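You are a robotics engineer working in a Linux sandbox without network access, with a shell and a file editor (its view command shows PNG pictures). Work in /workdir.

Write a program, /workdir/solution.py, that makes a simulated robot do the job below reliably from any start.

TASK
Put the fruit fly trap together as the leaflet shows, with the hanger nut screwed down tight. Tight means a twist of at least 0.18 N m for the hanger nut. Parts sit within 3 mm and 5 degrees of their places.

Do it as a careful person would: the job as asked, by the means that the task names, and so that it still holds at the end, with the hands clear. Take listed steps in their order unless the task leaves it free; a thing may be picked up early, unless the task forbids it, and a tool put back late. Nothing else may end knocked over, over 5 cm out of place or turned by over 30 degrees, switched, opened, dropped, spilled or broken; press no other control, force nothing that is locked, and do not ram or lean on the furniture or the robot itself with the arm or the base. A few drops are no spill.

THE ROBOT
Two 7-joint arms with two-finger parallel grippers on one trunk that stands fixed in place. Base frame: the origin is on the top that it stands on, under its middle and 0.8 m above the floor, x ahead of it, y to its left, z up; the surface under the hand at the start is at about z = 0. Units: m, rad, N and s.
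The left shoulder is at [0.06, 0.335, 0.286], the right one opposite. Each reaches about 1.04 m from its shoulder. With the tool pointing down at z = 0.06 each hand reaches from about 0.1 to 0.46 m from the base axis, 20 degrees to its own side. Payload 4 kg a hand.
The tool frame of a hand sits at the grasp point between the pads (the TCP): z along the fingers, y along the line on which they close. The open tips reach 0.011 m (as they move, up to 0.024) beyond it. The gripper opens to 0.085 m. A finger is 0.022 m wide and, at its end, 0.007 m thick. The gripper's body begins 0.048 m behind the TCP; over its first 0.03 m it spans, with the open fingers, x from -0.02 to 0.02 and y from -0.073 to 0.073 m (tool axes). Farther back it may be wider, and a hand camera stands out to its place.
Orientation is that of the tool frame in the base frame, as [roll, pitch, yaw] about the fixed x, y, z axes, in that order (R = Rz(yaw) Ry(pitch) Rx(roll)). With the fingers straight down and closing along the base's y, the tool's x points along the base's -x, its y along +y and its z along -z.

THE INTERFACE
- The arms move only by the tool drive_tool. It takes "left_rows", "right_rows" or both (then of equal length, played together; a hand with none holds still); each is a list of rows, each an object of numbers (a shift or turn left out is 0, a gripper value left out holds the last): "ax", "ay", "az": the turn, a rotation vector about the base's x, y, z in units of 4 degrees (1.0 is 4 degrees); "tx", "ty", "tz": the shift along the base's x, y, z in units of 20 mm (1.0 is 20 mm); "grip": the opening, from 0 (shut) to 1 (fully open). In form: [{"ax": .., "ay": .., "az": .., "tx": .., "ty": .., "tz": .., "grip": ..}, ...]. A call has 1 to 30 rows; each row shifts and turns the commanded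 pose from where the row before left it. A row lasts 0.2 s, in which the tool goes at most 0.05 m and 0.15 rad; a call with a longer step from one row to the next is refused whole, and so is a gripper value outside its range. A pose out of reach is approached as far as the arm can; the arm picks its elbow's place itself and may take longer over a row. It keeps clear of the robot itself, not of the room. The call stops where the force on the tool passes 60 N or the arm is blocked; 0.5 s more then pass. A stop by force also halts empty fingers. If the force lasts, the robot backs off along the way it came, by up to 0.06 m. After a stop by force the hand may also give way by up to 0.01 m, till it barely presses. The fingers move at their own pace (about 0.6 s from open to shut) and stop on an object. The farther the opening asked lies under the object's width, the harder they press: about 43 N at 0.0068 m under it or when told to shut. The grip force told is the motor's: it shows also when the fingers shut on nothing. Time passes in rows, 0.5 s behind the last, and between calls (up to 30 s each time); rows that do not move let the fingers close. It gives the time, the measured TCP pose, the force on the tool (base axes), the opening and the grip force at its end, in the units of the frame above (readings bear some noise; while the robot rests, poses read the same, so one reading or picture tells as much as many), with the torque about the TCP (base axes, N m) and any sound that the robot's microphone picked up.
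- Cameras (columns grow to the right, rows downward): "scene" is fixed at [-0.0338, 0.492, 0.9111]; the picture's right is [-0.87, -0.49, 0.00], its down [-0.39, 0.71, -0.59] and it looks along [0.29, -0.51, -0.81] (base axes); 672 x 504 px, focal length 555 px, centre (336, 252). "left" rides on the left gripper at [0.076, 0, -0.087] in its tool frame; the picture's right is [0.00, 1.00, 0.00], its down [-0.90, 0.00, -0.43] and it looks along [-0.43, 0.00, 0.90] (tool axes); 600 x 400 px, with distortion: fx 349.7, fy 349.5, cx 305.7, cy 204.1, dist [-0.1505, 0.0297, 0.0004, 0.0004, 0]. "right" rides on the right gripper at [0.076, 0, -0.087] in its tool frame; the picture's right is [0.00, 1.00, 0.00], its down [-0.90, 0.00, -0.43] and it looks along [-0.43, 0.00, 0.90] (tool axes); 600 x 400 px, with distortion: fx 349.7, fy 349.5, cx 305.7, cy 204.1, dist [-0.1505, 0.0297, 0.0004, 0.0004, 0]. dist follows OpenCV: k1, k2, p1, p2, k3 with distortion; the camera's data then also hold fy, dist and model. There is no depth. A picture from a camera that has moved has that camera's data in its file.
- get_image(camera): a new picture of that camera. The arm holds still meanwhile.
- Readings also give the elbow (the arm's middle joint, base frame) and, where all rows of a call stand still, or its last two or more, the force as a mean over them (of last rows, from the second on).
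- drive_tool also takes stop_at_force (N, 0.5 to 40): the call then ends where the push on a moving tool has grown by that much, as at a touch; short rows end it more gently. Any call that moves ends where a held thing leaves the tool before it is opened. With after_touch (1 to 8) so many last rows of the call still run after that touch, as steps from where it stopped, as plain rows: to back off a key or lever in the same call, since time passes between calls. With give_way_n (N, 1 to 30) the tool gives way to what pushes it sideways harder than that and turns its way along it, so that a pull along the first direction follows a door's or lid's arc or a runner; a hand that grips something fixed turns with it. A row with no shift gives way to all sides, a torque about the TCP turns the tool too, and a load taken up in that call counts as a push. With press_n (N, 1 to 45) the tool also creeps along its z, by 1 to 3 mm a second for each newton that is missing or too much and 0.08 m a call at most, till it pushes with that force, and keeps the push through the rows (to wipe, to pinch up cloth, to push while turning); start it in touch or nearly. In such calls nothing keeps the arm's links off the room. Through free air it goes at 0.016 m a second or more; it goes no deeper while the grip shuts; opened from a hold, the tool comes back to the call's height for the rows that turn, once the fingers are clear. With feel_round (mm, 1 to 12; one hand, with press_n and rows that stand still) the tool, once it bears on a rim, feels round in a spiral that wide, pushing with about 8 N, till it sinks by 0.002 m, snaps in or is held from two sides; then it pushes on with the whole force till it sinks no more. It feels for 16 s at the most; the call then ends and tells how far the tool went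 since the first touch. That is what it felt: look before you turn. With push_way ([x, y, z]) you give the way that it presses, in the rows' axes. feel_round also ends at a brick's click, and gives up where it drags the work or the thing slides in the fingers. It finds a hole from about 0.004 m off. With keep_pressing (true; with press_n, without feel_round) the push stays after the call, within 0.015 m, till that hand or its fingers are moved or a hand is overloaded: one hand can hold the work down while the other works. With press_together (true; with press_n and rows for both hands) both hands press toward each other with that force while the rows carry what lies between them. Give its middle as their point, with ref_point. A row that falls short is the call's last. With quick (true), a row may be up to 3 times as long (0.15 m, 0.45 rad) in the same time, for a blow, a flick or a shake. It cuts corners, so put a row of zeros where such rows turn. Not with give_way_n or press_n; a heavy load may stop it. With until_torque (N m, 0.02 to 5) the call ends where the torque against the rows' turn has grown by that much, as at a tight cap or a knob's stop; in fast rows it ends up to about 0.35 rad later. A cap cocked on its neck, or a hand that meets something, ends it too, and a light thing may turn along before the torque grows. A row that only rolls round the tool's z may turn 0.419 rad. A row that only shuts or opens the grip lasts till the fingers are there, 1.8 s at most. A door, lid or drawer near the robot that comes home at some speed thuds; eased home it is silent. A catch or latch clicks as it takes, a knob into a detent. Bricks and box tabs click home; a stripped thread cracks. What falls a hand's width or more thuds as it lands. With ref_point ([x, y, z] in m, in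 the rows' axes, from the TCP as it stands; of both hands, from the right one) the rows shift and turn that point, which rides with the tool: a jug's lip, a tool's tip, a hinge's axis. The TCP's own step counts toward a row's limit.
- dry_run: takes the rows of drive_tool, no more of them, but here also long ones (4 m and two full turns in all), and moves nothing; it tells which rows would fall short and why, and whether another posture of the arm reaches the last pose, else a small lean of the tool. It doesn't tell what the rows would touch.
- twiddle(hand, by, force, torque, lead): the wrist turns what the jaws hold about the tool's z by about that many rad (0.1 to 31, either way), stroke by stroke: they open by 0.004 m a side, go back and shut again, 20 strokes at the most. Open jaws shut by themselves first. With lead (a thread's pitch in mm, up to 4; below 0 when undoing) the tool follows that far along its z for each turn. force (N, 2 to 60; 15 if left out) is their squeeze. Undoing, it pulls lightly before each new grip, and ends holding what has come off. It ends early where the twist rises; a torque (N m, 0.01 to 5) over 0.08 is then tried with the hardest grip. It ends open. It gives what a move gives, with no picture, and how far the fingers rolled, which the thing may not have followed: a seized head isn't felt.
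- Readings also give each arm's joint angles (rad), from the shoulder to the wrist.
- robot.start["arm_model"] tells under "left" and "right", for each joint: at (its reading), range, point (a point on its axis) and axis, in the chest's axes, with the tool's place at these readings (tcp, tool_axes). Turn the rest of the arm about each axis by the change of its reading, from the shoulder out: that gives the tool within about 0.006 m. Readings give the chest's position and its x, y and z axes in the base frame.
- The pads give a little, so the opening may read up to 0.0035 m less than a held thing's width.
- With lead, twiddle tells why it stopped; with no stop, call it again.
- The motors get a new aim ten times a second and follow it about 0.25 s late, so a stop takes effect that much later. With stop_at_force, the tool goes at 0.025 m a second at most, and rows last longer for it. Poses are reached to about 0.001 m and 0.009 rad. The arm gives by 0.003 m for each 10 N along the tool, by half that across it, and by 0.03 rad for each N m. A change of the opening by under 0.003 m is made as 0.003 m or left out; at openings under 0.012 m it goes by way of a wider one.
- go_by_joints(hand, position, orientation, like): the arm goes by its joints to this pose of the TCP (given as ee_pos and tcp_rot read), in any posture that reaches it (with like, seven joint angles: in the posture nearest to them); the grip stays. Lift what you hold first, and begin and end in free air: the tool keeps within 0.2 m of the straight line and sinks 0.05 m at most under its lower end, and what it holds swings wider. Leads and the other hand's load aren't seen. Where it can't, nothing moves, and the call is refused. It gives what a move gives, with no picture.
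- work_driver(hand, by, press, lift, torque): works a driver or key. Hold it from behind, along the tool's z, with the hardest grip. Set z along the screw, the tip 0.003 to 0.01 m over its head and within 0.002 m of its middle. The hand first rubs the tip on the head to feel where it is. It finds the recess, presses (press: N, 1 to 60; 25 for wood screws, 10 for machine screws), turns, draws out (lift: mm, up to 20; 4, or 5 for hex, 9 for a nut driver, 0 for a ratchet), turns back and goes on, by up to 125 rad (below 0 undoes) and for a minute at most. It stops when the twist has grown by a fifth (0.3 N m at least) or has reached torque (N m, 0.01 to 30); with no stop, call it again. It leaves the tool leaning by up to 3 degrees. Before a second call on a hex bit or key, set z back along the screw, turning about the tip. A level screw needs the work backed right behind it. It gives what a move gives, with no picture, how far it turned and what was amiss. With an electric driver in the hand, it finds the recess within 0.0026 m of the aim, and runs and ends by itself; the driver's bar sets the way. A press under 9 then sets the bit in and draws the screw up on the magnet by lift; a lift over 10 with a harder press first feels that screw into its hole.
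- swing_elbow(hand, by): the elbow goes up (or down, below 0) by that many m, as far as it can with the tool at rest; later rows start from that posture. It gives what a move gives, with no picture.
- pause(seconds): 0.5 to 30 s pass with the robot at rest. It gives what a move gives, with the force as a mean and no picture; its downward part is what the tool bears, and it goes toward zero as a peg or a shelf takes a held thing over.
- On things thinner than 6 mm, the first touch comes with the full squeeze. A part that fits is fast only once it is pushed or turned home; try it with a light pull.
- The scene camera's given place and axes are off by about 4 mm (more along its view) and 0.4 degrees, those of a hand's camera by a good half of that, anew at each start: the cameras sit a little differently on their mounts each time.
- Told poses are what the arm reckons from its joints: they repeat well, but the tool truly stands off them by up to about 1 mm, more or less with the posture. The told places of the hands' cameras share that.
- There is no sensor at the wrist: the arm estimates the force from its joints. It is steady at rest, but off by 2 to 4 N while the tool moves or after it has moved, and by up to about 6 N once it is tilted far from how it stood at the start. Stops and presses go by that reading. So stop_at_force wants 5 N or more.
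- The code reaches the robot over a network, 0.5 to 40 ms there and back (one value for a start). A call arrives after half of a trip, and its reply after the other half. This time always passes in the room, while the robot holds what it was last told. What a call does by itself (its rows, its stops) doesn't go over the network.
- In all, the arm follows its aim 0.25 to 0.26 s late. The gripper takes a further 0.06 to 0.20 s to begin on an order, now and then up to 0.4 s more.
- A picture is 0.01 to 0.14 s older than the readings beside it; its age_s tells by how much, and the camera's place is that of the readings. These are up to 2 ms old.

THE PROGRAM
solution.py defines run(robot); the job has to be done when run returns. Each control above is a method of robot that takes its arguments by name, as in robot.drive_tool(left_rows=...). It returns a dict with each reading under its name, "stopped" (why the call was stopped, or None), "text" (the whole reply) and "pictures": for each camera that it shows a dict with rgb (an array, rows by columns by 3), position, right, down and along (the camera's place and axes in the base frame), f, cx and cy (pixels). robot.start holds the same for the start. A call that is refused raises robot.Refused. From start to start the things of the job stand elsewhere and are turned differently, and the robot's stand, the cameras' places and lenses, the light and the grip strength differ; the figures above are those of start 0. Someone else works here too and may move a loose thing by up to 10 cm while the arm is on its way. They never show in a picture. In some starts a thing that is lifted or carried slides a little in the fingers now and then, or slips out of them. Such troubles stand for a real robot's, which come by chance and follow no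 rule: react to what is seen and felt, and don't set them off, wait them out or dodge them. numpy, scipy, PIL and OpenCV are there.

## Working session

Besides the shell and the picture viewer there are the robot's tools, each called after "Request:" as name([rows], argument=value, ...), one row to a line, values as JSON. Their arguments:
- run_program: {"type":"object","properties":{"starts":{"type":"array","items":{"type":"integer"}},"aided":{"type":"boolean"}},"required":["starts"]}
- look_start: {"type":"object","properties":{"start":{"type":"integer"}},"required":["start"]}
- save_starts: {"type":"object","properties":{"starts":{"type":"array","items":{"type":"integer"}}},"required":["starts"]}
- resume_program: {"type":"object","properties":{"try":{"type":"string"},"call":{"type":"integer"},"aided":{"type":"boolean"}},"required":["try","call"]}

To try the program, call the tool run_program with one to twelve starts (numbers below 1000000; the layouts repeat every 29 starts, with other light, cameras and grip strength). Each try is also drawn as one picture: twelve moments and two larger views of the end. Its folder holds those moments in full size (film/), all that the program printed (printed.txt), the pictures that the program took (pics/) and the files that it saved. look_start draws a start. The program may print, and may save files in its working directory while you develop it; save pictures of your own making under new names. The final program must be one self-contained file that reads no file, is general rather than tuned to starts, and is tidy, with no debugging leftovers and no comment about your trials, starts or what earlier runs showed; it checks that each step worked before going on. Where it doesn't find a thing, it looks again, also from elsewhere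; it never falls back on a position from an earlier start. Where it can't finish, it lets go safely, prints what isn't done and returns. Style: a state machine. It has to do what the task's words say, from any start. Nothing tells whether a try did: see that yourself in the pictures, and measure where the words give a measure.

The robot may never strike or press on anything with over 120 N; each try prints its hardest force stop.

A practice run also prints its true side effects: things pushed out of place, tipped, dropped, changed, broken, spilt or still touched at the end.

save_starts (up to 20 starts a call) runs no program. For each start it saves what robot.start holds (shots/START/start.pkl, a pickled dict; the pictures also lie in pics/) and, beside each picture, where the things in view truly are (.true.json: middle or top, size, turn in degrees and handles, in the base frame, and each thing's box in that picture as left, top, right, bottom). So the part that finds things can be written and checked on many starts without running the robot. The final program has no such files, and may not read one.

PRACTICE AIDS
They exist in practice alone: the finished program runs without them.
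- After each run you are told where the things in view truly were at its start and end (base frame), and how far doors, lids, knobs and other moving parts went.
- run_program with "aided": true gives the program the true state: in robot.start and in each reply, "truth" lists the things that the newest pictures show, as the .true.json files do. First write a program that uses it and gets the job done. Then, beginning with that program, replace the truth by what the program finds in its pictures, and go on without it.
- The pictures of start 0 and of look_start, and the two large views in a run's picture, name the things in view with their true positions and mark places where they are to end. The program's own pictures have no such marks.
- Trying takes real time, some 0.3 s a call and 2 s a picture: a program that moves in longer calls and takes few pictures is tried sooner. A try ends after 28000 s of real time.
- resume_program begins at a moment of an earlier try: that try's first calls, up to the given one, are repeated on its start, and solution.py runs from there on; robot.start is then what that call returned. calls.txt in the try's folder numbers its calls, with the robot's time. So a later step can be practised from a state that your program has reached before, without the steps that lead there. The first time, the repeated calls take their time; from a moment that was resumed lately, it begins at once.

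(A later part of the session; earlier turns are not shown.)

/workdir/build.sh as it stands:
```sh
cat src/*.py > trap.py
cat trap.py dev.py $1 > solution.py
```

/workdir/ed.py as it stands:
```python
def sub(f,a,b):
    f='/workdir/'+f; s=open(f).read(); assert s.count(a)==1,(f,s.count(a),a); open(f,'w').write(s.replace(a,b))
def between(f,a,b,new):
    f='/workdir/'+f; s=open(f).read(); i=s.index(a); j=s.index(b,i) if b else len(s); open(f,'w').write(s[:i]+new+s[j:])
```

```bash
cd /workdir && cat dev.py mock.py vt.py ed.py build.sh; cut -c1-200 mk/14/log.txt | head -150
```

```text
# ================================================================ DEV ONLY
import pickle as _pk, time as _tm, builtins as _bi, traceback as _tb, sys as _sys
_LOG = open("log.txt", "w")
_TN = {"base": "trap base", "sleeve": "trap sleeve"}
_D = dict(n=0, pic=0, t=0.0, truth={}, job=None, last=None, limit=1100, real=1800, t0=_tm.time())
def log(*a): _bi.print(f"[{_D['n']:3d} {_D['t']:5.0f}]", *a, file=_LOG, flush=True)
def print(*a): _bi.print(*a); log("PRINT", *a)
def mm(v): return np.round(np.asarray(v, float) * 1e3, 1).tolist()
class _Proxy:
    def __init__(s, r): s._r = r; s.start = r.start; s.Refused = r.Refused
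    def __getattr__(s, name):
        def call(**k):
            try: r = getattr(s._r, name)(**k)
            except s._r.Refused as e: _D['n'] += 1; log("REFUSED", name, str(e)[:150]); raise
            if r.get('t', 0) > _D['limit'] or _tm.time() - _D['t0'] > _D['real']: raise RuntimeError('dev time limit')
            _D['n'] += 1; _D['t'] = r.get('t', _D['t']); _D['last'] = r
            for t in r.get('truth') or []: _D['truth'][t['name']] = dict(t, at=_D['t'])
            h = k.get('hand') or k.get('camera') or ('left' if 'left_rows' in k else 'right')
            o = {a: b for a, b in k.items() if a in ('stop_at_force', 'press_n', 'until_torque')}
            rows = k.get(h + '_rows') or [{}]
            if name != 'get_image' and (r['stopped'] or o or 'grip' in rows[0] or 'sound' in r['text'] or name == 'go_by_joints'):
                R = Rotation.from_euler('xyz', r[h + '_tcp_rot']).as_matrix()
                snd = [l for l in r['text'].split('\n') if 'sound' in l]
                log('  ', name[:5], h[0], o or '', 'grip' * ('grip' in rows[0]), mm(r[h + '_ee_pos']), 'h%.0f' % heading_of(R), 'F', r[h + '_contact_force'], 'Tz', r[h + '_torque'][2], 'op', r[h + '_opening'], (r['stopped'] or '')[:110], *snd)
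            return r
        return call
_look = Arm.look
def _dlook(self):
    v = _look(self); j = _D['job']; _D['pic'] += 1; v.id = _D['pic']
    import zlib
    pic = dict(v.picture); pic['rgb'] = cv2.imencode('.png', pic['rgb'])[1].tobytes()
    _pk.dump(dict(picture=pic, camera=tuple(v.camera), hand=tuple(v.hand), opening=v.opening, arm=self.name, state=_D.get('state'), part=j.todo[0].name, call=_D['n'],
                  held=j.hold and tuple(j.hold.held), board=j.bench.board, things={k: tuple(p) for k, (s, p) in j.bench.things.items()}, done=[p.name for p in ORDER if p not in j.todo],
                  truth=_D['last'].get('truth')), open('v%03d.pkl' % v.id, 'wb'))
    return v
Arm.look = _dlook
def _err(name, pose, shape):
    t = _D['truth'].get(_TN.get(name, name))
    if not t or pose is None or t['at'] < _D['t'] - 60: return ''
    return 'ERR %s tilt %.0f/%s' % (mm(pose.at(shape.height / 2) - t['centre']), pose.tilt(), t.get('tilt'))
_search = search
def search(view, part, *a):
    r = _search(view, part, *a)
    if r.pose is not None and r.support > 0.2: log('  search v%d' % view.id, part.name, 'sup %.2f' % r.support, mm(r.pose.at(part.shape.height / 2)), 't%.0f' % r.pose.tilt(), _err(part.name, r.pose, part.shape))
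    return r
_fit = fit
def fit(views, shape, pose, *a, **k):
    r = _fit(views, shape, pose, *a, **k); who = _sys._getframe(1); name = who.f_code.co_name
    if name == '<genexpr>': name = who.f_back.f_code.co_name
    if name not in ('measure', 'examine'):
        p = next((p for p in (BASE,) + ORDER if p.shape is shape), BASE)
        log('  fit', name, [v.id for v in views], p.name, 'sup %.2f' % r.support, mm(r.pose.p), 'd', mm(r.pose.p - pose.p), 't%.1f' % r.pose.tilt(), _err(p.name, r.pose, p.shape), '' if r.mount is None else 'mount %s %s' % (mm(r.mount.p), mm(Rotation.from_matrix(r.mount.R).as_rotvec())))
    return r
def _wrap(name):
    f = getattr(Job, name)
    def g(self):
        _D['state'] = name; c = self.choice
        log('STATE', name, self.todo[0].name if self.todo else '', c.arm.name, c.grip.lean if c.grip else '', 'cost %.1f' % c.cost, 'cpu %.0f real %.0f' % (_tm.process_time(), _tm.time() - _D['t0']), 'board', mm(self.bench.board) if name == 'approach' else '')
        return f(self)
    setattr(Job, name, g)
for _s in State:
    if _s is not State.DONE: _wrap(_s.name.lower())
def run(robot):
    job = _D['job'] = Job(_Proxy(robot))
    log('clock', _tm.strftime('%H:%M:%S'))
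    for t in robot.start.get('truth') or []: _D['truth'][t['name']] = dict(t, at=0.0)
    try:
        _setup(job)
        job.run()
    except Exception: log(_tb.format_exc()); raise
def _setup(job): pass
"""dev: kinematic stand-in for the robot; tests the state machine's logic. usage: mock.py start [event...]"""
import sys,os,importlib.util,types
from t8 import *
COL={'red':(200,60,55),'green':(70,130,80),'yellow':(210,180,40),'purple':(140,70,160),'black':(50,50,50),'steel':(190,190,190),'grid':(55,55,55),'clear':(0,0,0),'ground':(0,0,0)}
COLS=np.array([COL[m] for m in MATERIALS],float)
def cloud(sh):
    P=[]
    for r0,z0,r1,z1 in zip(sh.r0,sh.z0,sh.r1,sh.z1):
        s=np.linspace(0,1,int(np.hypot(r1-r0,z1-z0)/.001)+2)[:,None]; a=np.linspace(0,2*np.pi,120); r=r0+s*(r1-r0)
        P.append(np.stack([r*np.cos(a),r*np.sin(a),z0+s*(z1-z0)+0*a],-1).reshape(-1,3))
    if sh.eye:
        a,b=np.meshgrid(np.linspace(0,6.28,60),np.linspace(0,6.28,12)); r=.0085+.0023*np.cos(b)
        P.append(np.stack([r*np.cos(a),.0023*np.sin(b),.026+r*np.sin(a)],-1).reshape(-1,3))
    return np.vstack(P)
CL={p.name:cloud(p.shape) for p in ORDER}; BY={p.name:p for p in (BASE,)+ORDER}; TN={'base':'trap base','sleeve':'trap sleeve'}
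class Refused(Exception): pass
class Mock:
    Refused=Refused
    def __init__(s,n,events):
        s.rng=np.random.default_rng(n); s.arms,s.b,_=world(n%29,s.rng); s.start=pickle.load(open(f'shots/{n%29}/start.pkl','rb')); s.events=events
        s.P={k:v[1] for k,v in s.b.things.items()}
        for p,xy in ((NUT,(.03,.35)),(RING,(-.08,-.33)),(HOLDER,(.045,-.343)),(STRAINER,(0,-.25)),(SHIELD,(.01,.263))):
            if p.name not in s.P: s.P[p.name]=resting(p.shape,euler('ZYZ',40,90*(p is NUT),20),s.b.board+xy,.015)
        s.A={a.name:a for a in s.arms}; s.op={h:.085 for h in s.A}; s.held={}; s.t=0; s.on=set(); s.turns=0; s.tz=0; s.count={}
        s.err={h:Pose(s.rng.normal(size=3)*.0022,turn(s.rng.normal(size=3)*.004)) for h in s.A}
        l=s.start['pictures']['left']; s.rays={}
    def reply(s,stopped=None,**k):
        r=dict(t=s.t,stopped=stopped,text='',**k)
        for h,a in s.A.items(): r.update({h+'_ee_pos':a.pose.p.round(4).tolist(),h+'_tcp_rot':Rotation.from_matrix(a.pose.R).as_euler('xyz').tolist(),h+'_joint angles':a.joints.tolist(),h+'_opening':round(s.op[h],4),h+'_contact_force':[0,0,0],h+'_torque':[0,0,round(s.tz+s.rng.normal()*.08,2)]})
        return r
    def fire(s,kind,name):
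        k=f'{kind}:{name.split()[-1]}'; s.count[k]=s.count.get(k,0)+1; return f'{k}:{s.count[k]}' in s.events
    def drop(s,name,tilt=0):
        p=BY[name]; c=s.P[name].p+np.r_[s.rng.normal(size=2)*.01,0]; s.P[name]=resting(p.shape,euler('ZYZ',30,tilt,0),c,s.b.level(c)); print('** dropped',name,c.round(3))
    def free(s,h,pose):
        if h not in s.held: return True
        name,rel=s.held[h]; p=BY[name]; q=pose@rel; B=s.P['base']; e=np.linalg.norm((q.p-B.p)[:2]); z=q.p[2]-B.p[2]; seat=p.seat+(max(.007-s.turns/360*.00125,0) if p is NUT else 0)
        if z>.157: s.on.discard(name)
        elif p is SLEEVE and e<.03:
            if z<(seat if e<.0018 else .0355): return False
            if z<.035: s.on.add(name)
        elif name in s.on: return z>=seat-1e-4
        elif e<.0015: s.on.add(name); print('** threaded',name,'e %.2f'%(e*1e3))
        elif e<p.shape.radius: print('** miss',name,'e %.2f'%(e*1e3)); return False
        return q.place(p.shape.ring_points)[:,2].min()>s.b.level(q.p)-3e-4
    def put(s,h,pose):
        a=s.A[h]; old=a.pose; a.pose=pose
        if h in s.held:
            name,rel=s.held[h]; s.P[name]=pose@rel
            if name==NUT.name and name in s.on: s.turns+=wrapped(heading_of(old.R)-heading_of(pose.R))
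    def drive_tool(s,left_rows=None,right_rows=None,**o):
        h='left' if left_rows else 'right'; rows=left_rows or right_rows; a=s.A[h]; assert 1<=len(rows)<=30; s.t+=.5; s.tz=0
        for r in rows:
            d=np.array([r.get(k,0) for k in ('tx','ty','tz')])*.02; w=np.radians([r.get(k,0)*4 for k in ('ax','ay','az')])
            assert np.linalg.norm(d)<=.0501 and (np.linalg.norm(w)<=.1501 or (abs(unit(w)@a.pose.R[:,2])>.999 and not d.any())),r
            s.t+=max(.2,np.linalg.norm(d)/.025*('stop_at_force' in o)); n=int(np.linalg.norm(d)/.0004)+1 if d[2]<0 else 1
            for i in range(n):
                q=Pose(a.pose.p+d/n,turn(w/n)@a.pose.R)
                if d[2]<0 and not s.free(h,q): return s.reply('stopped: force'+('' if 'stop_at_force' in o else ' 60 N!!'))
                if d[2]>0: s.free(h,q)
                s.put(h,q)
            if 'press_n' in o:
                while s.free(h,a.pose.shifted(-1e-4*UP)) and h in s.held: s.put(h,a.pose.shifted(-1e-4*UP))
                s.tz=min(max(s.turns-2016,0)*.011,.022*o['press_n'])
                if s.tz>o.get('until_torque',9): return s.reply('stopped: torque')
            if 'grip' in r: s.grip(h,r['grip']*.085); s.t+=.5
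            if h in s.held and d[2]>0:
                name=s.held[h][0]
                if s.fire('slip',name): del s.held[h]; s.op[h]=0; s.drop(name,90*(BY[name] in (NUT,RING))); return s.reply('stopped: left the tool')
                if s.fire('slide',name): s.held[h]=(name,Pose(np.array([.002,0,.003]),euler('y',5))@s.held[h][1]); print('** slid')
        j,st=a.chain.solve(stacked([a.pose]),a.joints[None]); a.joints=j[0]
        if st[0]==np.inf: print('** unreachable by rows',h,a.pose.p.round(3),a.joints.round(2))
        if 'stop_at_force' in o and h not in s.held:
            name=min(CL,key=lambda k:np.linalg.norm(s.P[k].p-a.pose.p))
            if s.fire('late',name): s.shove(name)
        return s.reply()
    def shove(s,name):
        s.b.things={k:(BY[k].shape,v) for k,v in s.P.items()}
        for i in range(999):
            d=np.r_[euler('z',s.rng.uniform(0,360))[:2,0]*s.rng.uniform(.04,.1),0]; c=s.P[name].p+d
            if (abs(c[:2]-s.b.board)<BOARD_HALF-.03).all() and s.b.room(c[None],BY[name].shape.radius,(name,*s.on))>.01: break
        for k in [name]+list(s.on)*(name=='base'): s.P[k]=s.P[k].shifted(d)
        if name!='base': s.P[name]=resting(BY[name].shape,s.P[name].R,s.P[name].at(BY[name].shape.height/2),.015)
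        print('** moved',name,d.round(3))
    def grip(s,h,w):
        a=s.A[h]
        if h in s.held and w>s.op[h]:
            name,_=s.held.pop(h); p=BY[name]; B=s.P['base']
            if name in s.on: s.P[name]=Pose(B.at(p.seat+(max(.007-s.turns/360*.00125,0) if p is NUT else 0)),euler('z',math.degrees(math.atan2(s.P[name].R[1,0],s.P[name].R[0,0]))))
            elif s.P[name].place(p.shape.ring_points)[:,2].min()>.019: s.drop(name)
        elif w<s.op[h]:
            for name,c in CL.items():
                q=(a.pose.inverse()@s.P[name]).place(c); tip=fingertip(.02); q=q[(abs(q[:,0])<.011)&(q[:,2]<tip)&(q[:,2]>tip-.037)&(abs(q[:,1])<s.op[h]/2+.002)]
                if len(q) and np.ptp(q[:,1])>w:
                    w=np.ptp(q[:,1]); rel=(a.pose.inverse()@s.P[name]).shifted(np.array([0,-(q[:,1].min()+q[:,1].max())/2,0])); s.held[h]=(name,rel); s.P[name]=a.pose@rel; break
        s.op[h]=w
    def go_by_joints(s,hand,position,orientation,like):
        a=s.A[hand]; q=Pose(np.array(position),Rotation.from_euler('xyz',orientation).as_matrix()); j,st=a.chain.solve(stacked([q]),np.array([like]))
        if st[0]==np.inf: raise Refused('out of reach')
        T=a.chain.forward(a.joints+np.linspace(0,1,15)[:,None]*(j[0]-a.joints))[0]; balls=hand_balls(.085); room=s.b.room(T.place(balls[:,:3]),balls[:,3],tuple(CL)).min()
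        if room<.005 or T.p[:,2].min()<.245: print('** swing',hand,'room %.3f low %.3f'%(room,T.p[:,2].min()),a.joints.round(1),j[0].round(1))
        s.t+=.5+np.abs(j[0]-a.joints).max()/.35; a.joints=j[0]; s.put(hand,q)
        name=min(s.P,key=lambda k:np.linalg.norm((s.P[k].p-q.p)[:2]) if k not in s.on and k!=s.held.get(hand,[0])[0] else 9)
        if s.fire('move',name): s.shove(name)
        return s.reply()
    def get_image(s,camera):
        a=s.A[camera]; p=dict(s.start['pictures'][camera]); told=a.pose@a.mount; cam=told@s.err[camera]; v=Sight(p,cam,a.pose,.085)
        if camera not in s.rays:
            g=np.stack(np.meshgrid(np.arange(600.),np.arange(400.)),-1).reshape(-1,1,2); K=np.array([[v.focal[0],0,v.centre[0]],[0,v.focal[1],v.centre[1]],[0,0,1]])
            s.rays[camera]=unit(np.c_[cv2.undistortPoints(g,K,v.lens).reshape(-1,2),np.ones(len(g))]).reshape(400,600,3)
        rays=s.rays[camera]@cam.R.T; depth=np.full((400,600),9.); g=cam.p+rays*((.015-cam.p[2])/np.minimum(rays[...,2:],-.01))
        im=np.where(s.b.level(g)[...,None]>0,np.array([140.,140,130]),np.array([230.,225,215]))
        for name,pose in s.P.items():
            sh=BY[name].shape; w=pose.place(sh.ring_points)
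            if (((w-cam.p)@cam.R)[:,2]<.02).any(): continue
            px=v.project(w); lo=np.clip(px.min(0)-3,0,(600,400)).astype(int); hi=np.clip(px.max(0)+3,0,(600,400)).astype(int); box=np.s_[lo[1]:hi[1],lo[0]:hi[0]]
            if (hi-lo).min()<1 or name=='sleeve': continue
            R=rays[box].reshape(-1,3)@pose.R; dd,ii=map(np.concatenate,zip(*[sh._hits((cam.p-pose.p)@pose.R,c) for c in np.array_split(R,len(R)//8000+1)])); dd=dd.reshape(depth[box].shape); ii=ii.reshape(dd.shape)
            m=dd<depth[box]; depth[box][m]=dd[m]; im[box][m]=COLS[sh.material[ii[m]]]*(.65+.35*np.abs(np.cos(sh.slope[ii[m]])))[:,None]
        im=im.astype(np.uint8)
        def line(w,col,th):
            px=v.project(w); ok=(np.linalg.norm(w-cam.p,axis=1)<sample(depth.astype(np.float32),px)+.003)&(((w-cam.p)@cam.R)[:,2]>.3*np.linalg.norm(w-cam.p,axis=1))
            for i in np.flatnonzero(ok[1:]&ok[:-1]): cv2.line(im,*(tuple((q*16).astype(int).tolist()) for q in px[i:i+2]),col,th,cv2.LINE_AA,4)
        t=np.linspace(0,6.29,90)
        for z in (0,.068):
            w=s.P['sleeve'].place(np.c_[.0431*np.cos(t),.0431*np.sin(t),z+0*t]); line(w,(185,190,185),max(int(.0026*350/np.linalg.norm(w.mean(0)-cam.p)-.5),1))
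        w=s.P[NUT.name].place(np.c_[.0085*np.cos(t),0*t,.026+.0085*np.sin(t)]); line(w,(30,30,30),max(int(.0046*350/np.linalg.norm(w.mean(0)-cam.p)-.5),1))
        p.update(rgb=np.clip(cv2.GaussianBlur(im,(0,0),.8)+s.rng.normal(size=im.shape)*2,0,255).astype(np.uint8),position=told.p,right=told.R[:,0],down=told.R[:,1],along=told.R[:,2])
        return s.reply(pictures={camera:p},truth=[dict(name=TN.get(k,k),centre=q.at(BY[k].shape.height/2),tilt=round(q.tilt())) for k,q in s.P.items()])
if __name__=='__main__':
    n=int(sys.argv[1]); m=Mock(n,sys.argv[2:]); spec=importlib.util.spec_from_file_location('sol','/workdir/solution.py'); os.makedirs(f'mk/{n}',exist_ok=True); os.chdir(f'mk/{n}')
    sol=importlib.util.module_from_spec(spec); spec.loader.exec_module(sol); sol.run(m); print(n,'t %.0f'%m.t,'on',len(m.on),'turns %.0f'%m.turns,'pics',sol._D['pic'],'calls',sol._D['n'],'cpu %.0f'%time.process_time())
< truncated lines 206-243 >
...op 0.085 
[  5     9]   search v1 base sup 0.76 [288.2, 63.1, 93.0] t0 ERR [3.2, 8.1, -0.5] tilt 0/0
[  6    19]    go_by l   [299.0, 80.3, 265.0] h60 F [0, 0, 0] Tz 0.13 op 0.085 
[ 10    27]    go_by l   [297.8, 45.3, 265.0] h-60 F [0, 0, 0] Tz -0.04 op 0.085 
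[ 14    36]    go_by l   [444.5, 55.2, 265.0] h-120 F [0, 0, 0] Tz -0.02 op 0.085 
[ 18    39]   fit calibrate [2, 3, 4, 5] base sup 0.86 [285.1, 55.0, 14.7] d [-3.4, -8.3, 0.2] t0.2 ERR [-0.2, -0.1, -0.3] tilt 0/0 mount [-3.3, -7.0, -0.6] [3.5, -0.2, 1.9]
[ 19    40]    go_by l   [274.4, 266.7, 265.0] h-105 F [0, 0, 0] Tz -0.05 op 0.085 
[ 22    45]    go_by l   [240.5, 456.1, 265.0] h-75 F [0, 0, 0] Tz 0.03 op 0.085 
[ 25    50]    go_by l   [180.0, 550.0, 360.0] h0 F [0, 0, 0] Tz -0.1 op 0.085 
[ 27    58]    go_by r   [295.7, 71.7, 265.0] h60 F [0, 0, 0] Tz 0.05 op 0.085 
[ 31    66]    go_by r   [294.0, 37.1, 265.0] h-60 F [0, 0, 0] Tz -0.09 op 0.085 
[ 35    81]    go_by r   [276.8, -101.2, 265.0] h150 F [0, 0, 0] Tz 0.07 op 0.085 
[ 39    84]   fit calibrate [8, 9, 10, 11] base sup 0.86 [285.1, 55.0, 14.9] d [0.0, 0.0, 0.2] t0.2 ERR [-0.2, -0.1, -0.1] tilt 0/0 mount [2.3, -2.1, 6.0] [-3.9, 1.6, 10.9]
[ 40    88]    go_by r   [305.8, -122.2, 265.0] h135 F [0, 0, 0] Tz 0.07 op 0.085 
[ 43    91]    go_by r   [276.7, -329.8, 265.0] h105 F [0, 0, 0] Tz 0.09 op 0.085 
[ 45    92]   search v12 entry plate sup 0.94 [278.0, -81.9, 30.9] t0 ERR [-0.0, 0.1, -0.1] tilt 0/0
[ 45    92]   search v13 entry plate sup 0.62 [277.9, -81.9, 31.1] t0 ERR [-0.1, 0.1, 0.1] tilt 0/0
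[ 45    92]   search v6 rain shield sup 0.82 [294.9, 318.0, 32.9] t0 ERR [-0.1, -0.0, -0.1] tilt 0/0
[ 45    92]   search v7 rain shield sup 0.81 [295.0, 318.0, 32.7] t0 ERR [0.0, 0.0, -0.3] tilt 0/0
[ 45    92]   search v12 lure holder sup 0.93 [330.0, -288.1, 24.8] t0 ERR [0.0, -0.1, -0.2] tilt 0/0
[ 45    92]   search v13 lure holder sup 0.92 [330.1, -287.9, 24.7] t0 ERR [0.1, 0.1, -0.3] tilt 0/0
[ 45    92]   search v12 lure ring sup 0.84 [157.9, -268.2, 14.4] t90 ERR [-0.1, -0.2, -0.6] tilt 90/90
[ 45    92]   search v13 lure ring sup 0.86 [157.9, -267.9, 14.5] t90 ERR [-0.1, 0.1, -0.5] tilt 90/90
[ 45    92]   search v12 strainer disc sup 0.67 [285.0, -194.8, 26.9] t0 ERR [-0.0, 0.2, -0.1] tilt 0/0
[ 45    92]   search v13 strainer disc sup 0.67 [285.0, -195.1, 26.9] t0 ERR [-0.0, -0.1, -0.1] tilt 0/0
[ 45    92]   search v6 sleeve sup 0.80 [285.0, 183.0, 48.9] t0 ERR [-0.0, 0.0, -0.1] tilt 0/0
[ 45    92]   search v7 sleeve sup 0.20 [239.3, 391.4, 53.4] t11 ERR [-45.7, 208.4, 4.4] tilt 11/0
[ 45    92]   search v12 sleeve sup 0.48 [284.8, 182.9, 49.0] t0 ERR [-0.2, -0.1, 0.0] tilt 0/0
[ 45    92]   search v6 hanger nut sup 0.74 [266.5, 423.1, 28.6] t90 ERR [-0.5, 0.1, -0.4] tilt 90/90
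[ 45    92]   search v7 hanger nut sup 0.72 [267.0, 422.9, 28.7] t90 ERR [0.0, -0.1, -0.3] tilt 90/90
[ 45    92] STATE approach strainer disc right  cost 0.3 cpu 11 real 11 board [284.5, 55.2]
[ 46    95]    go_by r   [291.1, -200.9, 265.0] h135 F [0, 0, 0] Tz -0.01 op 0.085 
[ 48    97]    drive r  grip [291.1, -200.9, 147.4] h135 F [0, 0, 0] Tz 0.08 op 0.085 
[ 49    97]   search v14 entry plate sup 0.95 [277.9, -81.9, 31.0] t0 ERR [-0.1, 0.1, -0.0] tilt 0/0
[ 49    97]   search v14 lure ring sup 0.91 [157.8, -268.0, 14.6] t90 ERR [-0.2, -0.0, -0.4] tilt 90/90
[ 49    97]   search v14 strainer disc sup 0.64 [284.9, -194.9, 26.6] t0 ERR [-0.1, 0.1, -0.4] tilt 0/0
[ 49    97] STATE grasp strainer disc right 37 cost 0.4 cpu 13 real 12 board 
[ 50    98]    drive r  grip [291.1, -200.9, 147.4] h135 F [0, 0, 0] Tz 0.01 op 0.04 
[ 52   104]    drive r {'stop_at_force': 6}  [291.1, -201.0, 47.1] h135 F [0, 0, 0] Tz -0.1 op 0.04 
[ 53   104]   fit grasp [15] strainer disc sup 0.64 [284.9, -194.9, 14.7] d [-0.0, 0.0, 0.1] t0.0 ERR [-0.1, 0.1, -0.3] tilt 0/0 
[ 54   105]    drive r  grip [291.1, -201.0, 47.1] h135 F [0, 0, 0] Tz -0.15 op 0.0206 
[ 55   106] STATE align strainer disc right 37 cost 0.4 cpu 13 real 13 board 
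[ 60   112]   fit measure_held [17] strainer disc sup 0.64 [429.1, 111.2, 232.7] d [0.0, 0.1, 0.1] t0.0 ERR [-0.1, 0.1, -0.3] tilt 0/0 
[ 60   112]   fit measure_held [17] strainer disc sup 0.64 [429.1, 111.2, 232.7] d [0.0, 0.1, 0.1] t0.0 ERR [-0.1, 0.1, -0.3] tilt 0/0 
[ 60   112]   fit find_trap [16, 17] base sup 0.83 [285.0, 55.1, 15.0] d [-0.0, 0.1, 0.1] t0.2 ERR [-0.2, -0.0, -0.0] tilt 0/0 
[ 60   112] STATE thread strainer disc right 37 cost 0.1 cpu 13 real 13 board 
[ 62   114]   fit measure_held [18] strainer disc sup 0.61 [284.4, 54.8, 180.0] d [-0.1, -0.0, 0.0] t0.0 ERR [-0.1, 0.1, -0.3] tilt 0/0 
[ 62   114]   fit measure_held [18] strainer disc sup 0.61 [284.4, 54.8, 180.0] d [-0.1, -0.0, 0.0] t0.0 ERR [-0.1, 0.1, -0.3] tilt 0/0 
[ 64   118]    drive r {'stop_at_force': 6}  [290.7, 48.7, 184.3] h135 F [0, 0, 0] Tz 0.1 op 0.0206 
[ 66   124]    drive r {'stop_at_force': 6}  [290.8, 48.7, 75.3] h135 F [0, 0, 0] Tz 0.1 op 0.0206 
[ 67   125]    drive r {'stop_at_force': 6}  [290.8, 48.7, 67.4] h135 F [0, 0, 0] Tz -0.02 op 0.0206 
[ 68   126]    drive r  grip [290.8, 48.7, 67.4] h135 F [0, 0, 0] Tz -0.07 op 0.04 
[ 68   126] STATE inspect strainer disc right 37 cost 0.1 cpu 14 real 13 board 
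[ 73   133]   fit find_trap [19, 20] base sup 0.73 [285.1, 55.1, 14.9] d [0.0, 0.0, -0.1] t0.2 ERR [-0.2, 0.0, -0.1] tilt 0/0 
[ 73   133]   fit inspect [19, 20] strainer disc sup 0.57 [285.0, 55.1, 30.4] d [-0.0, -0.0, -0.6] t0.5 ERR [-0.1, 0.1, -0.6] tilt 0/0 
[ 73   133]   fit inspect [19, 20] strainer disc sup 0.57 [285.0, 55.1, 30.5] d [-0.0, -0.0, -6.5] t0.5 ERR [-0.1, 0.1, -0.5] tilt 1/0 
[ 73   133]   fit inspect [19, 20] strainer disc sup 0.36 [284.8, 55.3, 43.7] d [-0.1, 0.2, 0.7] t2.5 ERR [0.2, -0.1, 12.7] tilt 2/0 
[ 73   133] PRINT strainer disc: in place
[ 73   133] STATE approach lure holder right 37 cost 0.1 cpu 14 real 14 board [284.5, 55.2]
[ 74   138]    go_by r   [330.0, -296.2, 265.0] h90 F [0, 0, 0] Tz -0.19 op 0.04 
[ 76   141]    drive r  grip [330.0, -296.2, 141.6] h90 F [0, 0, 0] Tz 0.12 op 0.085 
[ 77   141]   search v21 entry plate sup 0.69 [278.0, -81.8, 31.0] t0 ERR [0.0, 0.2, 0.0] tilt 0/0
[ 77   141]   search v21 lure ring sup 0.91 [158.0, -267.8, 14.8] t90 ERR [0.0, 0.2, -0.2] tilt 90/90
[ 77   141]   search v21 lure holder sup 0.94 [330.0, -287.9, 24.8] t0 ERR [0.0, 0.1, -0.2] tilt 0/0
[ 77   141] STATE grasp lure holder right 37 cost 1.3 cpu 16 real 16 board 
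[ 78   142]    drive r  grip [330.0, -296.2, 141.6] h90 F [0, 0, 0] Tz 0.04 op 0.06 
[ 80   148]    drive r {'stop_at_force': 6}  [330.0, -296.0, 41.6] h90 F [0, 0, 0] Tz -0.05 op 0.06 
[ 81   148]   fit grasp [22] lure holder sup 0.97 [330.0, -287.8, 14.9] d [-0.0, 0.1, 0.0] t0.0 ERR [0.0, 0.2, -0.1] tilt 0/0 
[ 82   149]    drive r  grip [330.0, -296.0, 41.6] h90 F [0, 0, 0] Tz -0.18 op 0.0414 
[ 83   150] STATE align lure holder right 37 cost 1.3 cpu 16 real 16 board 
[ 85   157]    go_by r   [168.9, -49.6, 265.0] h105 F [0, 0, 0] Tz -0.13 op 0.0414 
[ 89   161]   fit measure_held [24] lure holder sup 0.97 [438.0, 31.1, 238.3] d [-0.0, 0.1, 0.1] t0.1 ERR [-0.0, 0.2, -0.1] tilt 0/0 
[ 89   161]   fit measure_held [24] lure holder sup 0.97 [438.0, 31.1, 238.3] d [-0.0, 0.1, 0.1] t0.1 ERR [-0.0, 0.2, -0.1] tilt 0/0 
[ 89   161]   fit find_trap [23, 24] base sup 0.75 [285.1, 55.1, 14.8] d [0.0, -0.0, -0.2] t0.2 ERR [-0.2, -0.0, -0.2] tilt 0/0 
[ 89   161] STATE thread lure holder right 37 cost 0.2 cpu 17 real 17 board 
[ 91   163]   fit measure_held [25] lure holder sup 0.95 [284.5, 54.9, 180.0] d [-0.0, 0.0, -0.0] t0.0 ERR [-0.0, 0.2, -0.1] tilt 0/0 
[ 91   163]   fit measure_held [25] lure holder sup 0.95 [284.5, 54.9, 180.0] d [-0.0, 0.0, -0.0] t0.0 ERR [-0.0, 0.2, -0.1] tilt 0/0 
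[ 93   167]    drive r {'stop_at_force': 6}  [286.6, 47.0, 178.7] h105 F [0, 0, 0] Tz -0.13 op 0.0414 
[ 95   172]    drive r {'stop_at_force': 6}  [286.7, 47.1, 89.7] h105 F [0, 0, 0] Tz 0.02 op 0.0414 
[ 96   173]    drive r {'stop_at_force': 6}  [286.7, 47.1, 81.6] h105 F [0, 0, 0] Tz 0.04 op 0.0414 stopped: force
[ 97   175]    drive r  grip [286.7, 47.1, 81.6] h105 F [0, 0, 0] Tz 0.0 op 0.06 
[ 97   175] STATE inspect lure holder right 37 cost 0.2 cpu 17 real 17 board 
[102   181]   fit find_trap [26, 27] base sup 0.61 [285.1, 55.1, 14.9] d [0.0, -0.0, -0.1] t0.2 ERR [-0.2, -0.0, -0.1] tilt 0/0 
[102   181]   fit inspect [26, 27] lure holder sup 0.78 [285.0, 55.1, 55.0] d [0.1, 0.0, -0.0] t0.1 ERR [-0.0, 0.1, -0.0] tilt 0/0 
[102   181]   fit inspect [26, 27] lure holder sup 0.78 [285.0, 55.1, 55.0] d [0.1, 0.0, -6.0] t0.1 ERR [0.0, 0.1, 0.0] tilt 0/0 
[102   181]   fit inspect [26, 27] lure holder sup 0.45 [284.9, 55.0, 71.6] d [0.0, -0.0, 4.6] t1.3 ERR [-0.3, 0.1, 16.6] tilt 1/0 
[102   181] PRINT lure holder: in place
[102   181] STATE approach lure ring right 37 cost 0.2 cpu 17 real 17 board [284.5, 55.2]
[103   187]    go_by r   [178.1, -267.8, 265.0] h-0 F [0, 0, 0] Tz -0.02 op 0.06 
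[105   190]    drive r  grip [178.1, -267.8, 127.8] h-0 F [0, 0, 0] Tz -0.13 op 0.085 
[106   190]   search v28 lure ring sup 0.91 [157.8, -268.0, 14.6] t90 ERR [-0.2, -0.0, -0.4] tilt 90/90
[106   190] STATE grasp lure ring right 55 cost 1.4 cpu 18 real 18 board 
[107   191]    drive r  grip [178.1, -267.8, 127.8] h-0 F [0, 0, 0] Tz -0.08 op 0.048 
[109   197]    drive r {'stop_at_force': 6}  [177.8, -268.0, 27.5] h0 F [0, 0, 0] Tz -0.06 op 0.048 
[110   197]   fit grasp [29] lure ring sup 0.93 [141.8, -268.0, 14.8] d [0.0, -0.0, 0.2] t90.1 ERR [-0.2, -0.0, -0.3] tilt 90/90 
[111   198]    drive r  grip [177.8, -268.0, 27.5] h0 F [0, 0, 0] Tz -0.01 op 0.0294 
[112   199] STATE align lure ring right 55 cost 1.4 cpu 18 real 18 board 
[114   209]    go_by r   [234.2, -211.5, 265.0] h105 F [0, 0, 0] Tz -0.02 op 0.0294 
[118   212]   fit measure_held [31] lure ring sup 0.92 [461.3, -137.5, 228.9] d [0.0, -0.2, -0.0] t0.0 ERR [-0.1, 0.3, -0.3] tilt 0/180 
[118   212]   fit measure_held [31] lure ring sup 0.92 [461.3, -137.5, 228.9] d [0.0, -0.2, -0.0] t0.0 ERR [-0.1, 0.3, -0.3] tilt 0/180 
[118   212]   fit find_trap [30, 31] base sup 0.79 [285.1, 55.2, 14.9] d [0.0, 0.1, -0.1] t0.2 ERR [-0.2, 0.1, -0.1] tilt 0/0 
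[118   212] STATE thread lure ring right 55 cost 1.2 cpu 19 real 18 board 
[120   215]   fit measure_held [32] lure ring sup 0.84 [284.5, 55.0, 180.1] d [0.0, 0.0, 0.0] t0.1 ERR [-0.0, 0.2, -0.2] tilt 0/180 
[120   215]   fit measure_held [32] lure ring sup 0.84 [284.5, 55.0, 180.1] d [0.0, 0.0, 0.0] t0.1 ERR [-0.0, 0.2, -0.2] tilt 0/180 
[122   219]    drive r {'stop_at_force': 6}  [287.8, 42.6, 188.1] h105 F [0, 0, 0] Tz 0.05 op 0.0294 
[124   223]    drive r {'stop_at_force': 6}  [287.8, 42.6, 109.1] h105 F [0, 0, 0] Tz 0.08 op 0.0294 
[125   225]    drive r {'stop_at_force': 6}  [287.8, 42.6, 101.0] h105 F [0, 0, 0] Tz 0.01 op 0.0294 
[126   226]    drive r  grip [287.8, 42.6, 101.0] h105 F [0, 0, 0] Tz -0.04 op 0.048 
[126   226] STATE inspect lure ring right 55 cost 1.2 cpu 19 real 19 board 
[131   233]   fit find_trap [33, 34] base sup 0.73 [285.1, 55.1, 14.9] d [0.0, -0.0, -0.1] t0.2 ERR [-0.2, 0.0, -0.1] tilt 0/0 
[131   233]   fit inspect [33, 34] lure ring sup 0.65 [285.1, 54.9, 57.8] d [0.2, -0.2, -0.2] t0.6 ERR [0.1, 0.1, -0.2] tilt 1/0 
[131   233]   fit inspect [33, 34] lure ring sup 0.65 [285.2, 54.9, 57.9] d [0.2, -0.2, -6.1] t0.6 ERR [0.1, 0.1, -0.1] tilt 1/0 
[131   233]   fit inspect [33, 34] lure ring sup 0.50 [285.0, 55.2, 71.0] d [0.1, 0.1, 1.0] t0.7 ERR [0.1, 0.0, 13.0] tilt 1/0 
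[131   233] PRINT lure ring: in place
[131   233] STATE approach sleeve right 55 cost 1.2 cpu 19 real 19 board [284.5, 55.2]
[132   239]    go_by r   [325.5, 166.0, 265.0] h75 F [0, 0, 0] Tz -0.14 op 0.048 
[134   241]    drive r  grip [325.5, 166.0, 187.4] h75 F [0, 0, 0] Tz -0.04 op 0.085 
[135   241]   search v35 rain shield sup 0.81 [295.0, 318.1, 32.8] t0 ERR [0.0, 0.1, -0.2] tilt 0/0
[135   241]   search v35 sleeve sup 0.70 [285.0, 183.0, 49.4] t0 ERR [0.0, -0.0, 0.4] tilt 0/0
[135   241] STATE grasp sleeve right 22 cost 0.2 cpu 21 real 20 board 
[136   242]    drive r  grip [325.5, 166.0, 187.4] h75 F [0, 0, 0] Tz -0.05 op 0.022 
[138   248]    drive r {'stop_at_force': 6}  [325.5, 166.0, 88.0] h75 F [0, 0, 0] Tz -0.08 op 0.022 
[139   248]   fit grasp [36] sleeve sup 0.75 [285.0, 183.1, 15.0] d [-0.1, 0.0, -0.4] t0.1 ERR [0.0, 0.1, 0.0] tilt 0/0 
[140   249]    drive r  grip [325.5, 166.0, 88.0] h75 F [0, 0, 0] Tz 0.14 op 0.0055 
[141   250] STATE align sleeve right 22 cost 0.2 cpu 21 real 21 board 
[143   255]    go_by r   [421.8, 71.0, 265.0] h105 F [0, 0, 0] Tz -0.07 op 0.0055 
[147   258]   fit measure_held [38] sleeve sup 0.35 [116.7, -5.8, 192.3] d [-0.5, -1.1, -0.2] t1.0 ERR [-2.4, -1.0, 0.2] tilt 1/0 
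[147   258]   fit measure_held [38] sleeve sup 0.71 [119.0, -4.2, 192.2] d [-0.5, -0.2, -0.3] t0.3 ERR [0.1, 0.1, 0.2] tilt 0/0 
[147   258]   fit find_trap [37, 38] base sup 0.75 [285.1, 55.1, 14.9] d [0.0, -0.1, -0.1] t0.2 ERR [-0.2, -0.0, -0.1] tilt 0/0 
[147   258] STATE thread sleeve right 22 cost 0.1 cpu 21 real 21 board 
[149   260]   fit measure_held [39] sleeve sup 0.74 [284.4, 55.0, 179.5] d [-0.1, 0.1, -0.5] t0.0 ERR [-0.0, 0.2, -0.3] tilt 0/0 
[149   260]   fit measure_held [39] sleeve sup 0.74 [284.4, 55.0, 179.5] d [-0.1, 0.1, -0.5] t0.0 ERR [-0.0, 0.2, -0.3] tilt 0/0 
[151   264]    drive r {'stop_at_force': 6}  [326.3, 59.6, 225.4] h105 F [0, 0, 0] Tz -0.02 op 0.0055 
[153   270]    drive r {'stop_at_force': 6}  [326.4, 59.7, 126.4] h105 F [0, 0, 0] Tz -0.03 op 0.0055 
[154   271]    drive r {'stop_at_force': 6}  [326.4, 59.7, 118.3] h105 F [0, 0, 0] Tz 0.16 op 0.0055 stopped: force
[155   272]    drive r  grip [326.4, 59.7, 118.3] h105 F [0, 0, 0] Tz -0.06 op 0.022 
[155   272] STATE inspect sleeve right 22 cost 0.1 cpu 22 real 21 board 
[160   278]   fit find_trap [40, 41] base sup 0.70 [285.1, 55.1, 14.8] d [0.0, 0.0, -0.2] t0.2 ERR [-0.2, -0.0, -0.2] tilt 0/0 
[160   278]   fit inspect [40, 41] sleeve sup 0.77 [285.6, 55.2, 44.9] d [0.6, 0.2, -0.1] t0.5 ERR [0.4, 0.2, -0.1] tilt 0/0 
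[160   278]   fit inspect [40, 41] sleeve sup 0.77 [285.0, 54.6, 45.1] d [-0.0, -0.4, -5.9] t0.4 ERR [-0.0, -0.1, 0.1] tilt 0/0 
[160   278]   fit inspect [40, 41] sleeve sup 0.47 [285.1, 55.2, 52.1] d [0.1, 0.2, -4.9] t0.1 ERR [0.1, 0.2, 7.1] tilt 0/0 
[160   278] PRINT sleeve: in place
[160   278] STATE approach entry plate right 22 cost 0.1 cpu 22 real 22 board [284.5, 55.2]
[161   282]    go_by r   [284.0, -87.8, 265.0] h135 F [0, 0, 0] Tz -0.12 op 0.022 
[163   284]    drive r  grip [284.0, -87.8, 154.4] h135 F [0, 0, 0] Tz 0.03 op 0.085 
[164   284]   search v42 entry plate sup 0.94 [278.0, -82.0, 30.8] t0 ERR [0.0, -0.0, -0.2] tilt 0/0
[164   284] STATE grasp entry plate right 37 cost 0.4 cpu 23 real 23 board 
```

```bash
cd /workdir && cat vt.py ed.py build.sh; cut -c1-190 mk/14/log.txt | sed -n 150,215p
```

```text
import pickle,cv2,numpy as np,json,glob
from trap import *
CAM=Pose(np.array([0.076,0,-0.087]),np.column_stack([[0,1,0],[-0.9026,0,-0.4305],[-0.4305,0,0.9026]]))
def mkview(p,opening=0.085,err=np.zeros(6)):
    cam=Pose(np.array(p['position']),np.column_stack([p[k] for k in ('right','down','along')]))
    return View(p,cam@Pose(err[:3],turn(err[3:])),cam@CAM.inverse(),opening)
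def pv(f,opening=0.085,err=np.zeros(6)):
    r=pickle.load(open(f,'rb')); p=list(r['pictures'].values())[0]; v=mkview(p,opening,err); v.truth={t['name']:t for t in r.get('truth',[])}; v.cam=list(r['pictures'])[0]; return v
def overlay(v,shape,pose,size=440,gamma=0.7,box=None):
    pts,n,t=v.edges_of(shape,pose); px=v.project(pose.place(pts))
    allp=v.project(pose.place(np.vstack([shape.ring_points,[[0,0,shape.height]]]))) if box is None else box
    lo,hi=allp.min(0),allp.max(0); c=(lo+hi)/2; h=(hi-lo).max()/2+8; s=size/2/h
    M=np.array([[s,0,size/2-s*c[0]],[0,s,size/2-s*c[1]]])
    im=cv2.warpAffine((255*(v.picture['rgb'][:,:,::-1]/255.)**gamma).astype(np.uint8),M,(size,size),flags=cv2.INTER_CUBIC)
    for p,nn,tt in zip(px,n,t):
        q=M@np.r_[p,1]; cv2.circle(im,(int(q[0]*8),int(q[1]*8)),8,(0,255,255) if tt.any() else (255,255,0),-1,cv2.LINE_AA,3)
    return im
def sheet(ims,cols,out='v/a.png'):
    ims=list(ims); ims+= [0*ims[0]]*(-len(ims)%cols)
    cv2.imwrite(out,np.vstack([np.hstack(ims[i:i+cols]) for i in range(0,len(ims),cols)]))
def label(im,s): cv2.putText(im,s,(3,13),0,0.42,(0,0,0),3); cv2.putText(im,s,(3,13),0,0.42,(255,255,255),1); return im
PT={'trap base':BASE,'strainer disc':STRAINER,'lure holder':HOLDER,'lure ring':RING,'trap sleeve':SLEEVE,'entry plate':PLATE,'rain shield':SHIELD,'hanger nut':NUT}
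SH={k:p.shape for k,p in PT.items()}
def lv(f):
    d=pickle.load(open(f,'rb')); p=dict(d['picture']); p['rgb']=cv2.imdecode(np.frombuffer(p['rgb'],np.uint8),1)
    v=View(p,Pose(*d['camera']),Pose(*d['hand']),d['opening']); v.d=d; v.truth={t['name']:t for t in d['truth'] or []}; v.id=f; return v
def raw(v,scale=1,gamma=0.8):
    im=(255*(v.picture['rgb'][:,:,::-1]/255.)**gamma).astype(np.uint8); return cv2.resize(im,None,fx=scale,fy=scale,interpolation=cv2.INTER_AREA) if scale!=1 else im
def sub(f,a,b):
    f='/workdir/'+f; s=open(f).read(); assert s.count(a)==1,(f,s.count(a),a); open(f,'w').write(s.replace(a,b))
def between(f,a,b,new):
    f='/workdir/'+f; s=open(f).read(); i=s.index(a); j=s.index(b,i) if b else len(s); open(f,'w').write(s[:i]+new+s[j:])
cat src/*.py > trap.py
cat trap.py dev.py $1 > solution.py
[164   284] STATE grasp entry plate right 37 cost 0.4 cpu 23 real 23 board 
[165   286]    drive r  grip [284.0, -87.8, 154.4] h135 F [0, 0, 0] Tz -0.06 op 0.044 
[167   292]    drive r {'stop_at_force': 6}  [282.3, -89.5, 54.1] h120 F [0, 0, 0] Tz 0.03 op 0.044 
[168   292]   fit grasp [43] entry plate sup 0.94 [277.9, -81.9, 14.9] d [-0.1, 0.1, 0.0] t0.1 ERR [-0.1, 0.1, -0.1] tilt 0/0 
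[169   293]    drive r  grip [282.3, -89.5, 54.1] h120 F [0, 0, 0] Tz 0.0 op 0.0252 
[170   294] STATE align entry plate right 37 cost 0.4 cpu 23 real 23 board 
[172   297]    go_by r   [236.8, -93.6, 265.0] h135 F [0, 0, 0] Tz 0.12 op 0.0252 
[176   300]   fit measure_held [45] entry plate sup 0.91 [429.2, 111.2, 225.6] d [-0.1, 0.1, -0.1] t0.1 ERR [-0.1, 0.1, -0.2] tilt 0/0 
[176   300]   fit measure_held [45] entry plate sup 0.91 [429.2, 111.2, 225.6] d [-0.1, 0.1, -0.1] t0.1 ERR [-0.1, 0.1, -0.2] tilt 0/0 
[176   300]   fit find_trap [44, 45] base sup 0.74 [285.1, 55.1, 14.9] d [-0.0, 0.0, -0.1] t0.2 ERR [-0.2, 0.0, -0.1] tilt 0/0 
[176   300] STATE thread entry plate right 37 cost 0.2 cpu 24 real 24 board 
[178   302]   fit measure_held [46] entry plate sup 0.94 [284.5, 54.9, 180.0] d [0.0, 0.0, -0.1] t0.3 ERR [-0.1, 0.1, -0.3] tilt 0/0 
[178   302]   fit measure_held [46] entry plate sup 0.94 [284.5, 54.9, 180.0] d [0.0, 0.0, -0.1] t0.3 ERR [-0.1, 0.1, -0.3] tilt 0/0 
[180   306]    drive r {'stop_at_force': 6}  [290.6, 48.9, 191.5] h135 F [0, 0, 0] Tz -0.1 op 0.0252 
[182   309]    drive r {'stop_at_force': 6}  [290.7, 48.9, 154.5] h135 F [0, 0, 0] Tz 0.07 op 0.0252 
[183   311]    drive r {'stop_at_force': 6}  [290.7, 48.9, 146.4] h135 F [0, 0, 0] Tz 0.0 op 0.0252 stopped: force
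[184   312]    drive r  grip [290.7, 48.9, 146.4] h135 F [0, 0, 0] Tz -0.04 op 0.044 
[184   312] STATE inspect entry plate right 37 cost 0.2 cpu 24 real 24 board 
[189   318]   fit find_trap [47, 48] base sup 0.33 [285.0, 55.1, 14.9] d [-0.1, -0.0, -0.1] t0.2 ERR [-0.3, -0.0, -0.1] tilt 0/0 
[189   318]   fit find_trap [47, 48] base sup 0.33 [285.0, 55.1, 14.9] d [-0.1, -0.0, -0.1] t0.2 ERR [-0.3, -0.0, -0.1] tilt 0/0 
[189   318] PRINT entry plate, inspect: the trap is not to be seen
[189   318] STATE recover entry plate right 37 cost 0.2 cpu 25 real 25 board 
[191   320]    drive r  grip [435.4, 105.7, 265.0] h135 F [0, 0, 0] Tz -0.06 op 0.044 
[191   320] STATE approach entry plate right 37 cost 0.2 cpu 25 real 25 board [284.5, 55.2]
[191   320] STATE locate entry plate right 37 cost 0.2 cpu 25 real 25 board 
[192   322]    go_by r   [397.4, 129.1, 265.0] h150 F [0, 0, 0] Tz -0.14 op 0.044 
[194   323]   search v49 entry plate sup 0.31 [277.4, -18.0, 44.6] t25 ERR [-7.6, -73.0, -78.4] tilt 25/0
[195   325]    go_by r   [276.5, 78.7, 265.0] h150 F [0, 0, 0] Tz 0.01 op 0.044 
[197   326]   search v50 entry plate sup 0.33 [341.8, 14.2, 42.7] t25 ERR [56.8, -40.8, -80.3] tilt 25/0
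[198   332]    go_by r   [180.0, -550.0, 360.0] h0 F [0, 0, 0] Tz -0.05 op 0.044 
[200   338]    go_by l   [359.3, 234.2, 265.0] h0 F [0, 0, 0] Tz 0.13 op 0.085 
[202   339]   search v51 entry plate sup 0.44 [243.4, -23.3, 38.4] t14 ERR [-41.6, -78.3, -84.6] tilt 14/0
[203   342]    go_by l   [359.3, -125.8, 265.0] h0 F [0, 0, 0] Tz 0.07 op 0.085 
[205   343]   search v52 entry plate sup 0.42 [238.9, 142.7, 30.9] t17 ERR [-46.1, 87.7, -92.1] tilt 17/0
[206   346]    go_by l   [209.3, 54.2, 265.0] h0 F [0, 0, 0] Tz 0.14 op 0.085 
[209   349]    go_by l   [209.3, 234.2, 265.0] h0 F [0, 0, 0] Tz -0.03 op 0.085 
[211   350]   search v54 entry plate sup 0.31 [258.4, -12.0, 36.2] t21 ERR [-26.6, -67.0, -86.8] tilt 21/0
[212   353]    go_by l   [357.5, 402.6, 265.0] h-15 F [0, 0, 0] Tz -0.09 op 0.085 
[215   359]    go_by l   [207.5, -137.4, 265.0] h-15 F [0, 0, 0] Tz -0.09 op 0.085 
[217   360]   search v56 entry plate sup 0.41 [264.9, 126.7, 40.6] t16 ERR [-20.1, 71.7, -82.4] tilt 16/0
[218   366]    go_by l   [207.5, 402.6, 265.0] h-15 F [0, 0, 0] Tz 0.02 op 0.085 
[221   369]    go_by l   [180.0, 550.0, 360.0] h0 F [0, 0, 0] Tz -0.08 op 0.085 
[223   374]    go_by r   [359.1, -306.1, 265.0] h0 F [0, 0, 0] Tz 0.16 op 0.044 
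[226   377]    go_by r   [209.1, -306.1, 265.0] h0 F [0, 0, 0] Tz 0.1 op 0.044 
[228   378] PRINT entry plate, locate: it is not to be seen
[228   378] STATE recover entry plate right  cost 0.2 cpu 28 real 28 board 
[230   380]    drive r  grip [209.1, -306.1, 265.0] h0 F [0, 0, 0] Tz 0.0 op 0.085 
[230   380] STATE locate entry plate right  cost 0.2 cpu 28 real 28 board 
[231   388]    go_by r   [210.5, -470.9, 265.0] h90 F [0, 0, 0] Tz -0.01 op 0.085 
[234   390]    go_by r   [165.8, -469.6, 265.0] h90 F [0, 0, 0] Tz 0.03 op 0.085 
[237   393]    go_by r   [315.8, -469.6, 265.0] h90 F [0, 0, 0] Tz 0.0 op 0.085 
[240   397]    go_by r   [282.0, -240.4, 265.0] h135 F [0, 0, 0] Tz -0.01 op 0.085 
[242   398]   search v63 entry plate sup 0.44 [300.4, 146.6, 41.7] t10 ERR [15.4, 91.6, -81.3] tilt 10/0
[243   399]    go_by r   [398.1, -266.8, 265.0] h120 F [0, 0, 0] Tz -0.08 op 0.085 
[246   402]    go_by r   [282.0, -60.4, 265.0] h135 F [0, 0, 0] Tz 0.06 op 0.085 
[248   403]   search v65 entry plate sup 0.33 [263.7, 114.3, 43.2] t25 ERR [-21.3, 59.3, -79.8] tilt 25/0
[249   404]    go_by r   [358.5, -103.6, 265.0] h105 F [0, 0, 0] Tz -0.02 op 0.085 
[251   405]   search v66 entry plate sup 0.33 [278.8, 126.6, 37.9] t21 ERR [-6.2, 71.6, -85.1] tilt 21/0
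[252   408]    go_by r   [248.1, 93.2, 265.0] h120 F [0, 0, 0] Tz -0.13 op 0.085 
[255   411]    go_by r   [398.1, 93.2, 265.0] h120 F [0, 0, 0] Tz 0.06 op 0.085 
[257   412]   search v68 entry plate sup 0.33 [219.8, 55.0, 43.6] t24 ERR [-65.2, 0.0, -79.4] tilt 24/0
[258   414]    go_by r   [248.1, 273.2, 265.0] h120 F [0, 0, 0] Tz -0.05 op 0.085 
[261   416]    go_by r   [358.5, 256.4, 265.0] h105 F [0, 0, 0] Tz 0.05 op 0.085 
[263   417] PRINT entry plate, locate: it is not to be seen
[263   417] STATE recover entry plate right  cost 0.4 cpu 31 real 31 board 
[264   418] STATE locate entry plate right  cost 0.4 cpu 31 real 31 board 
```

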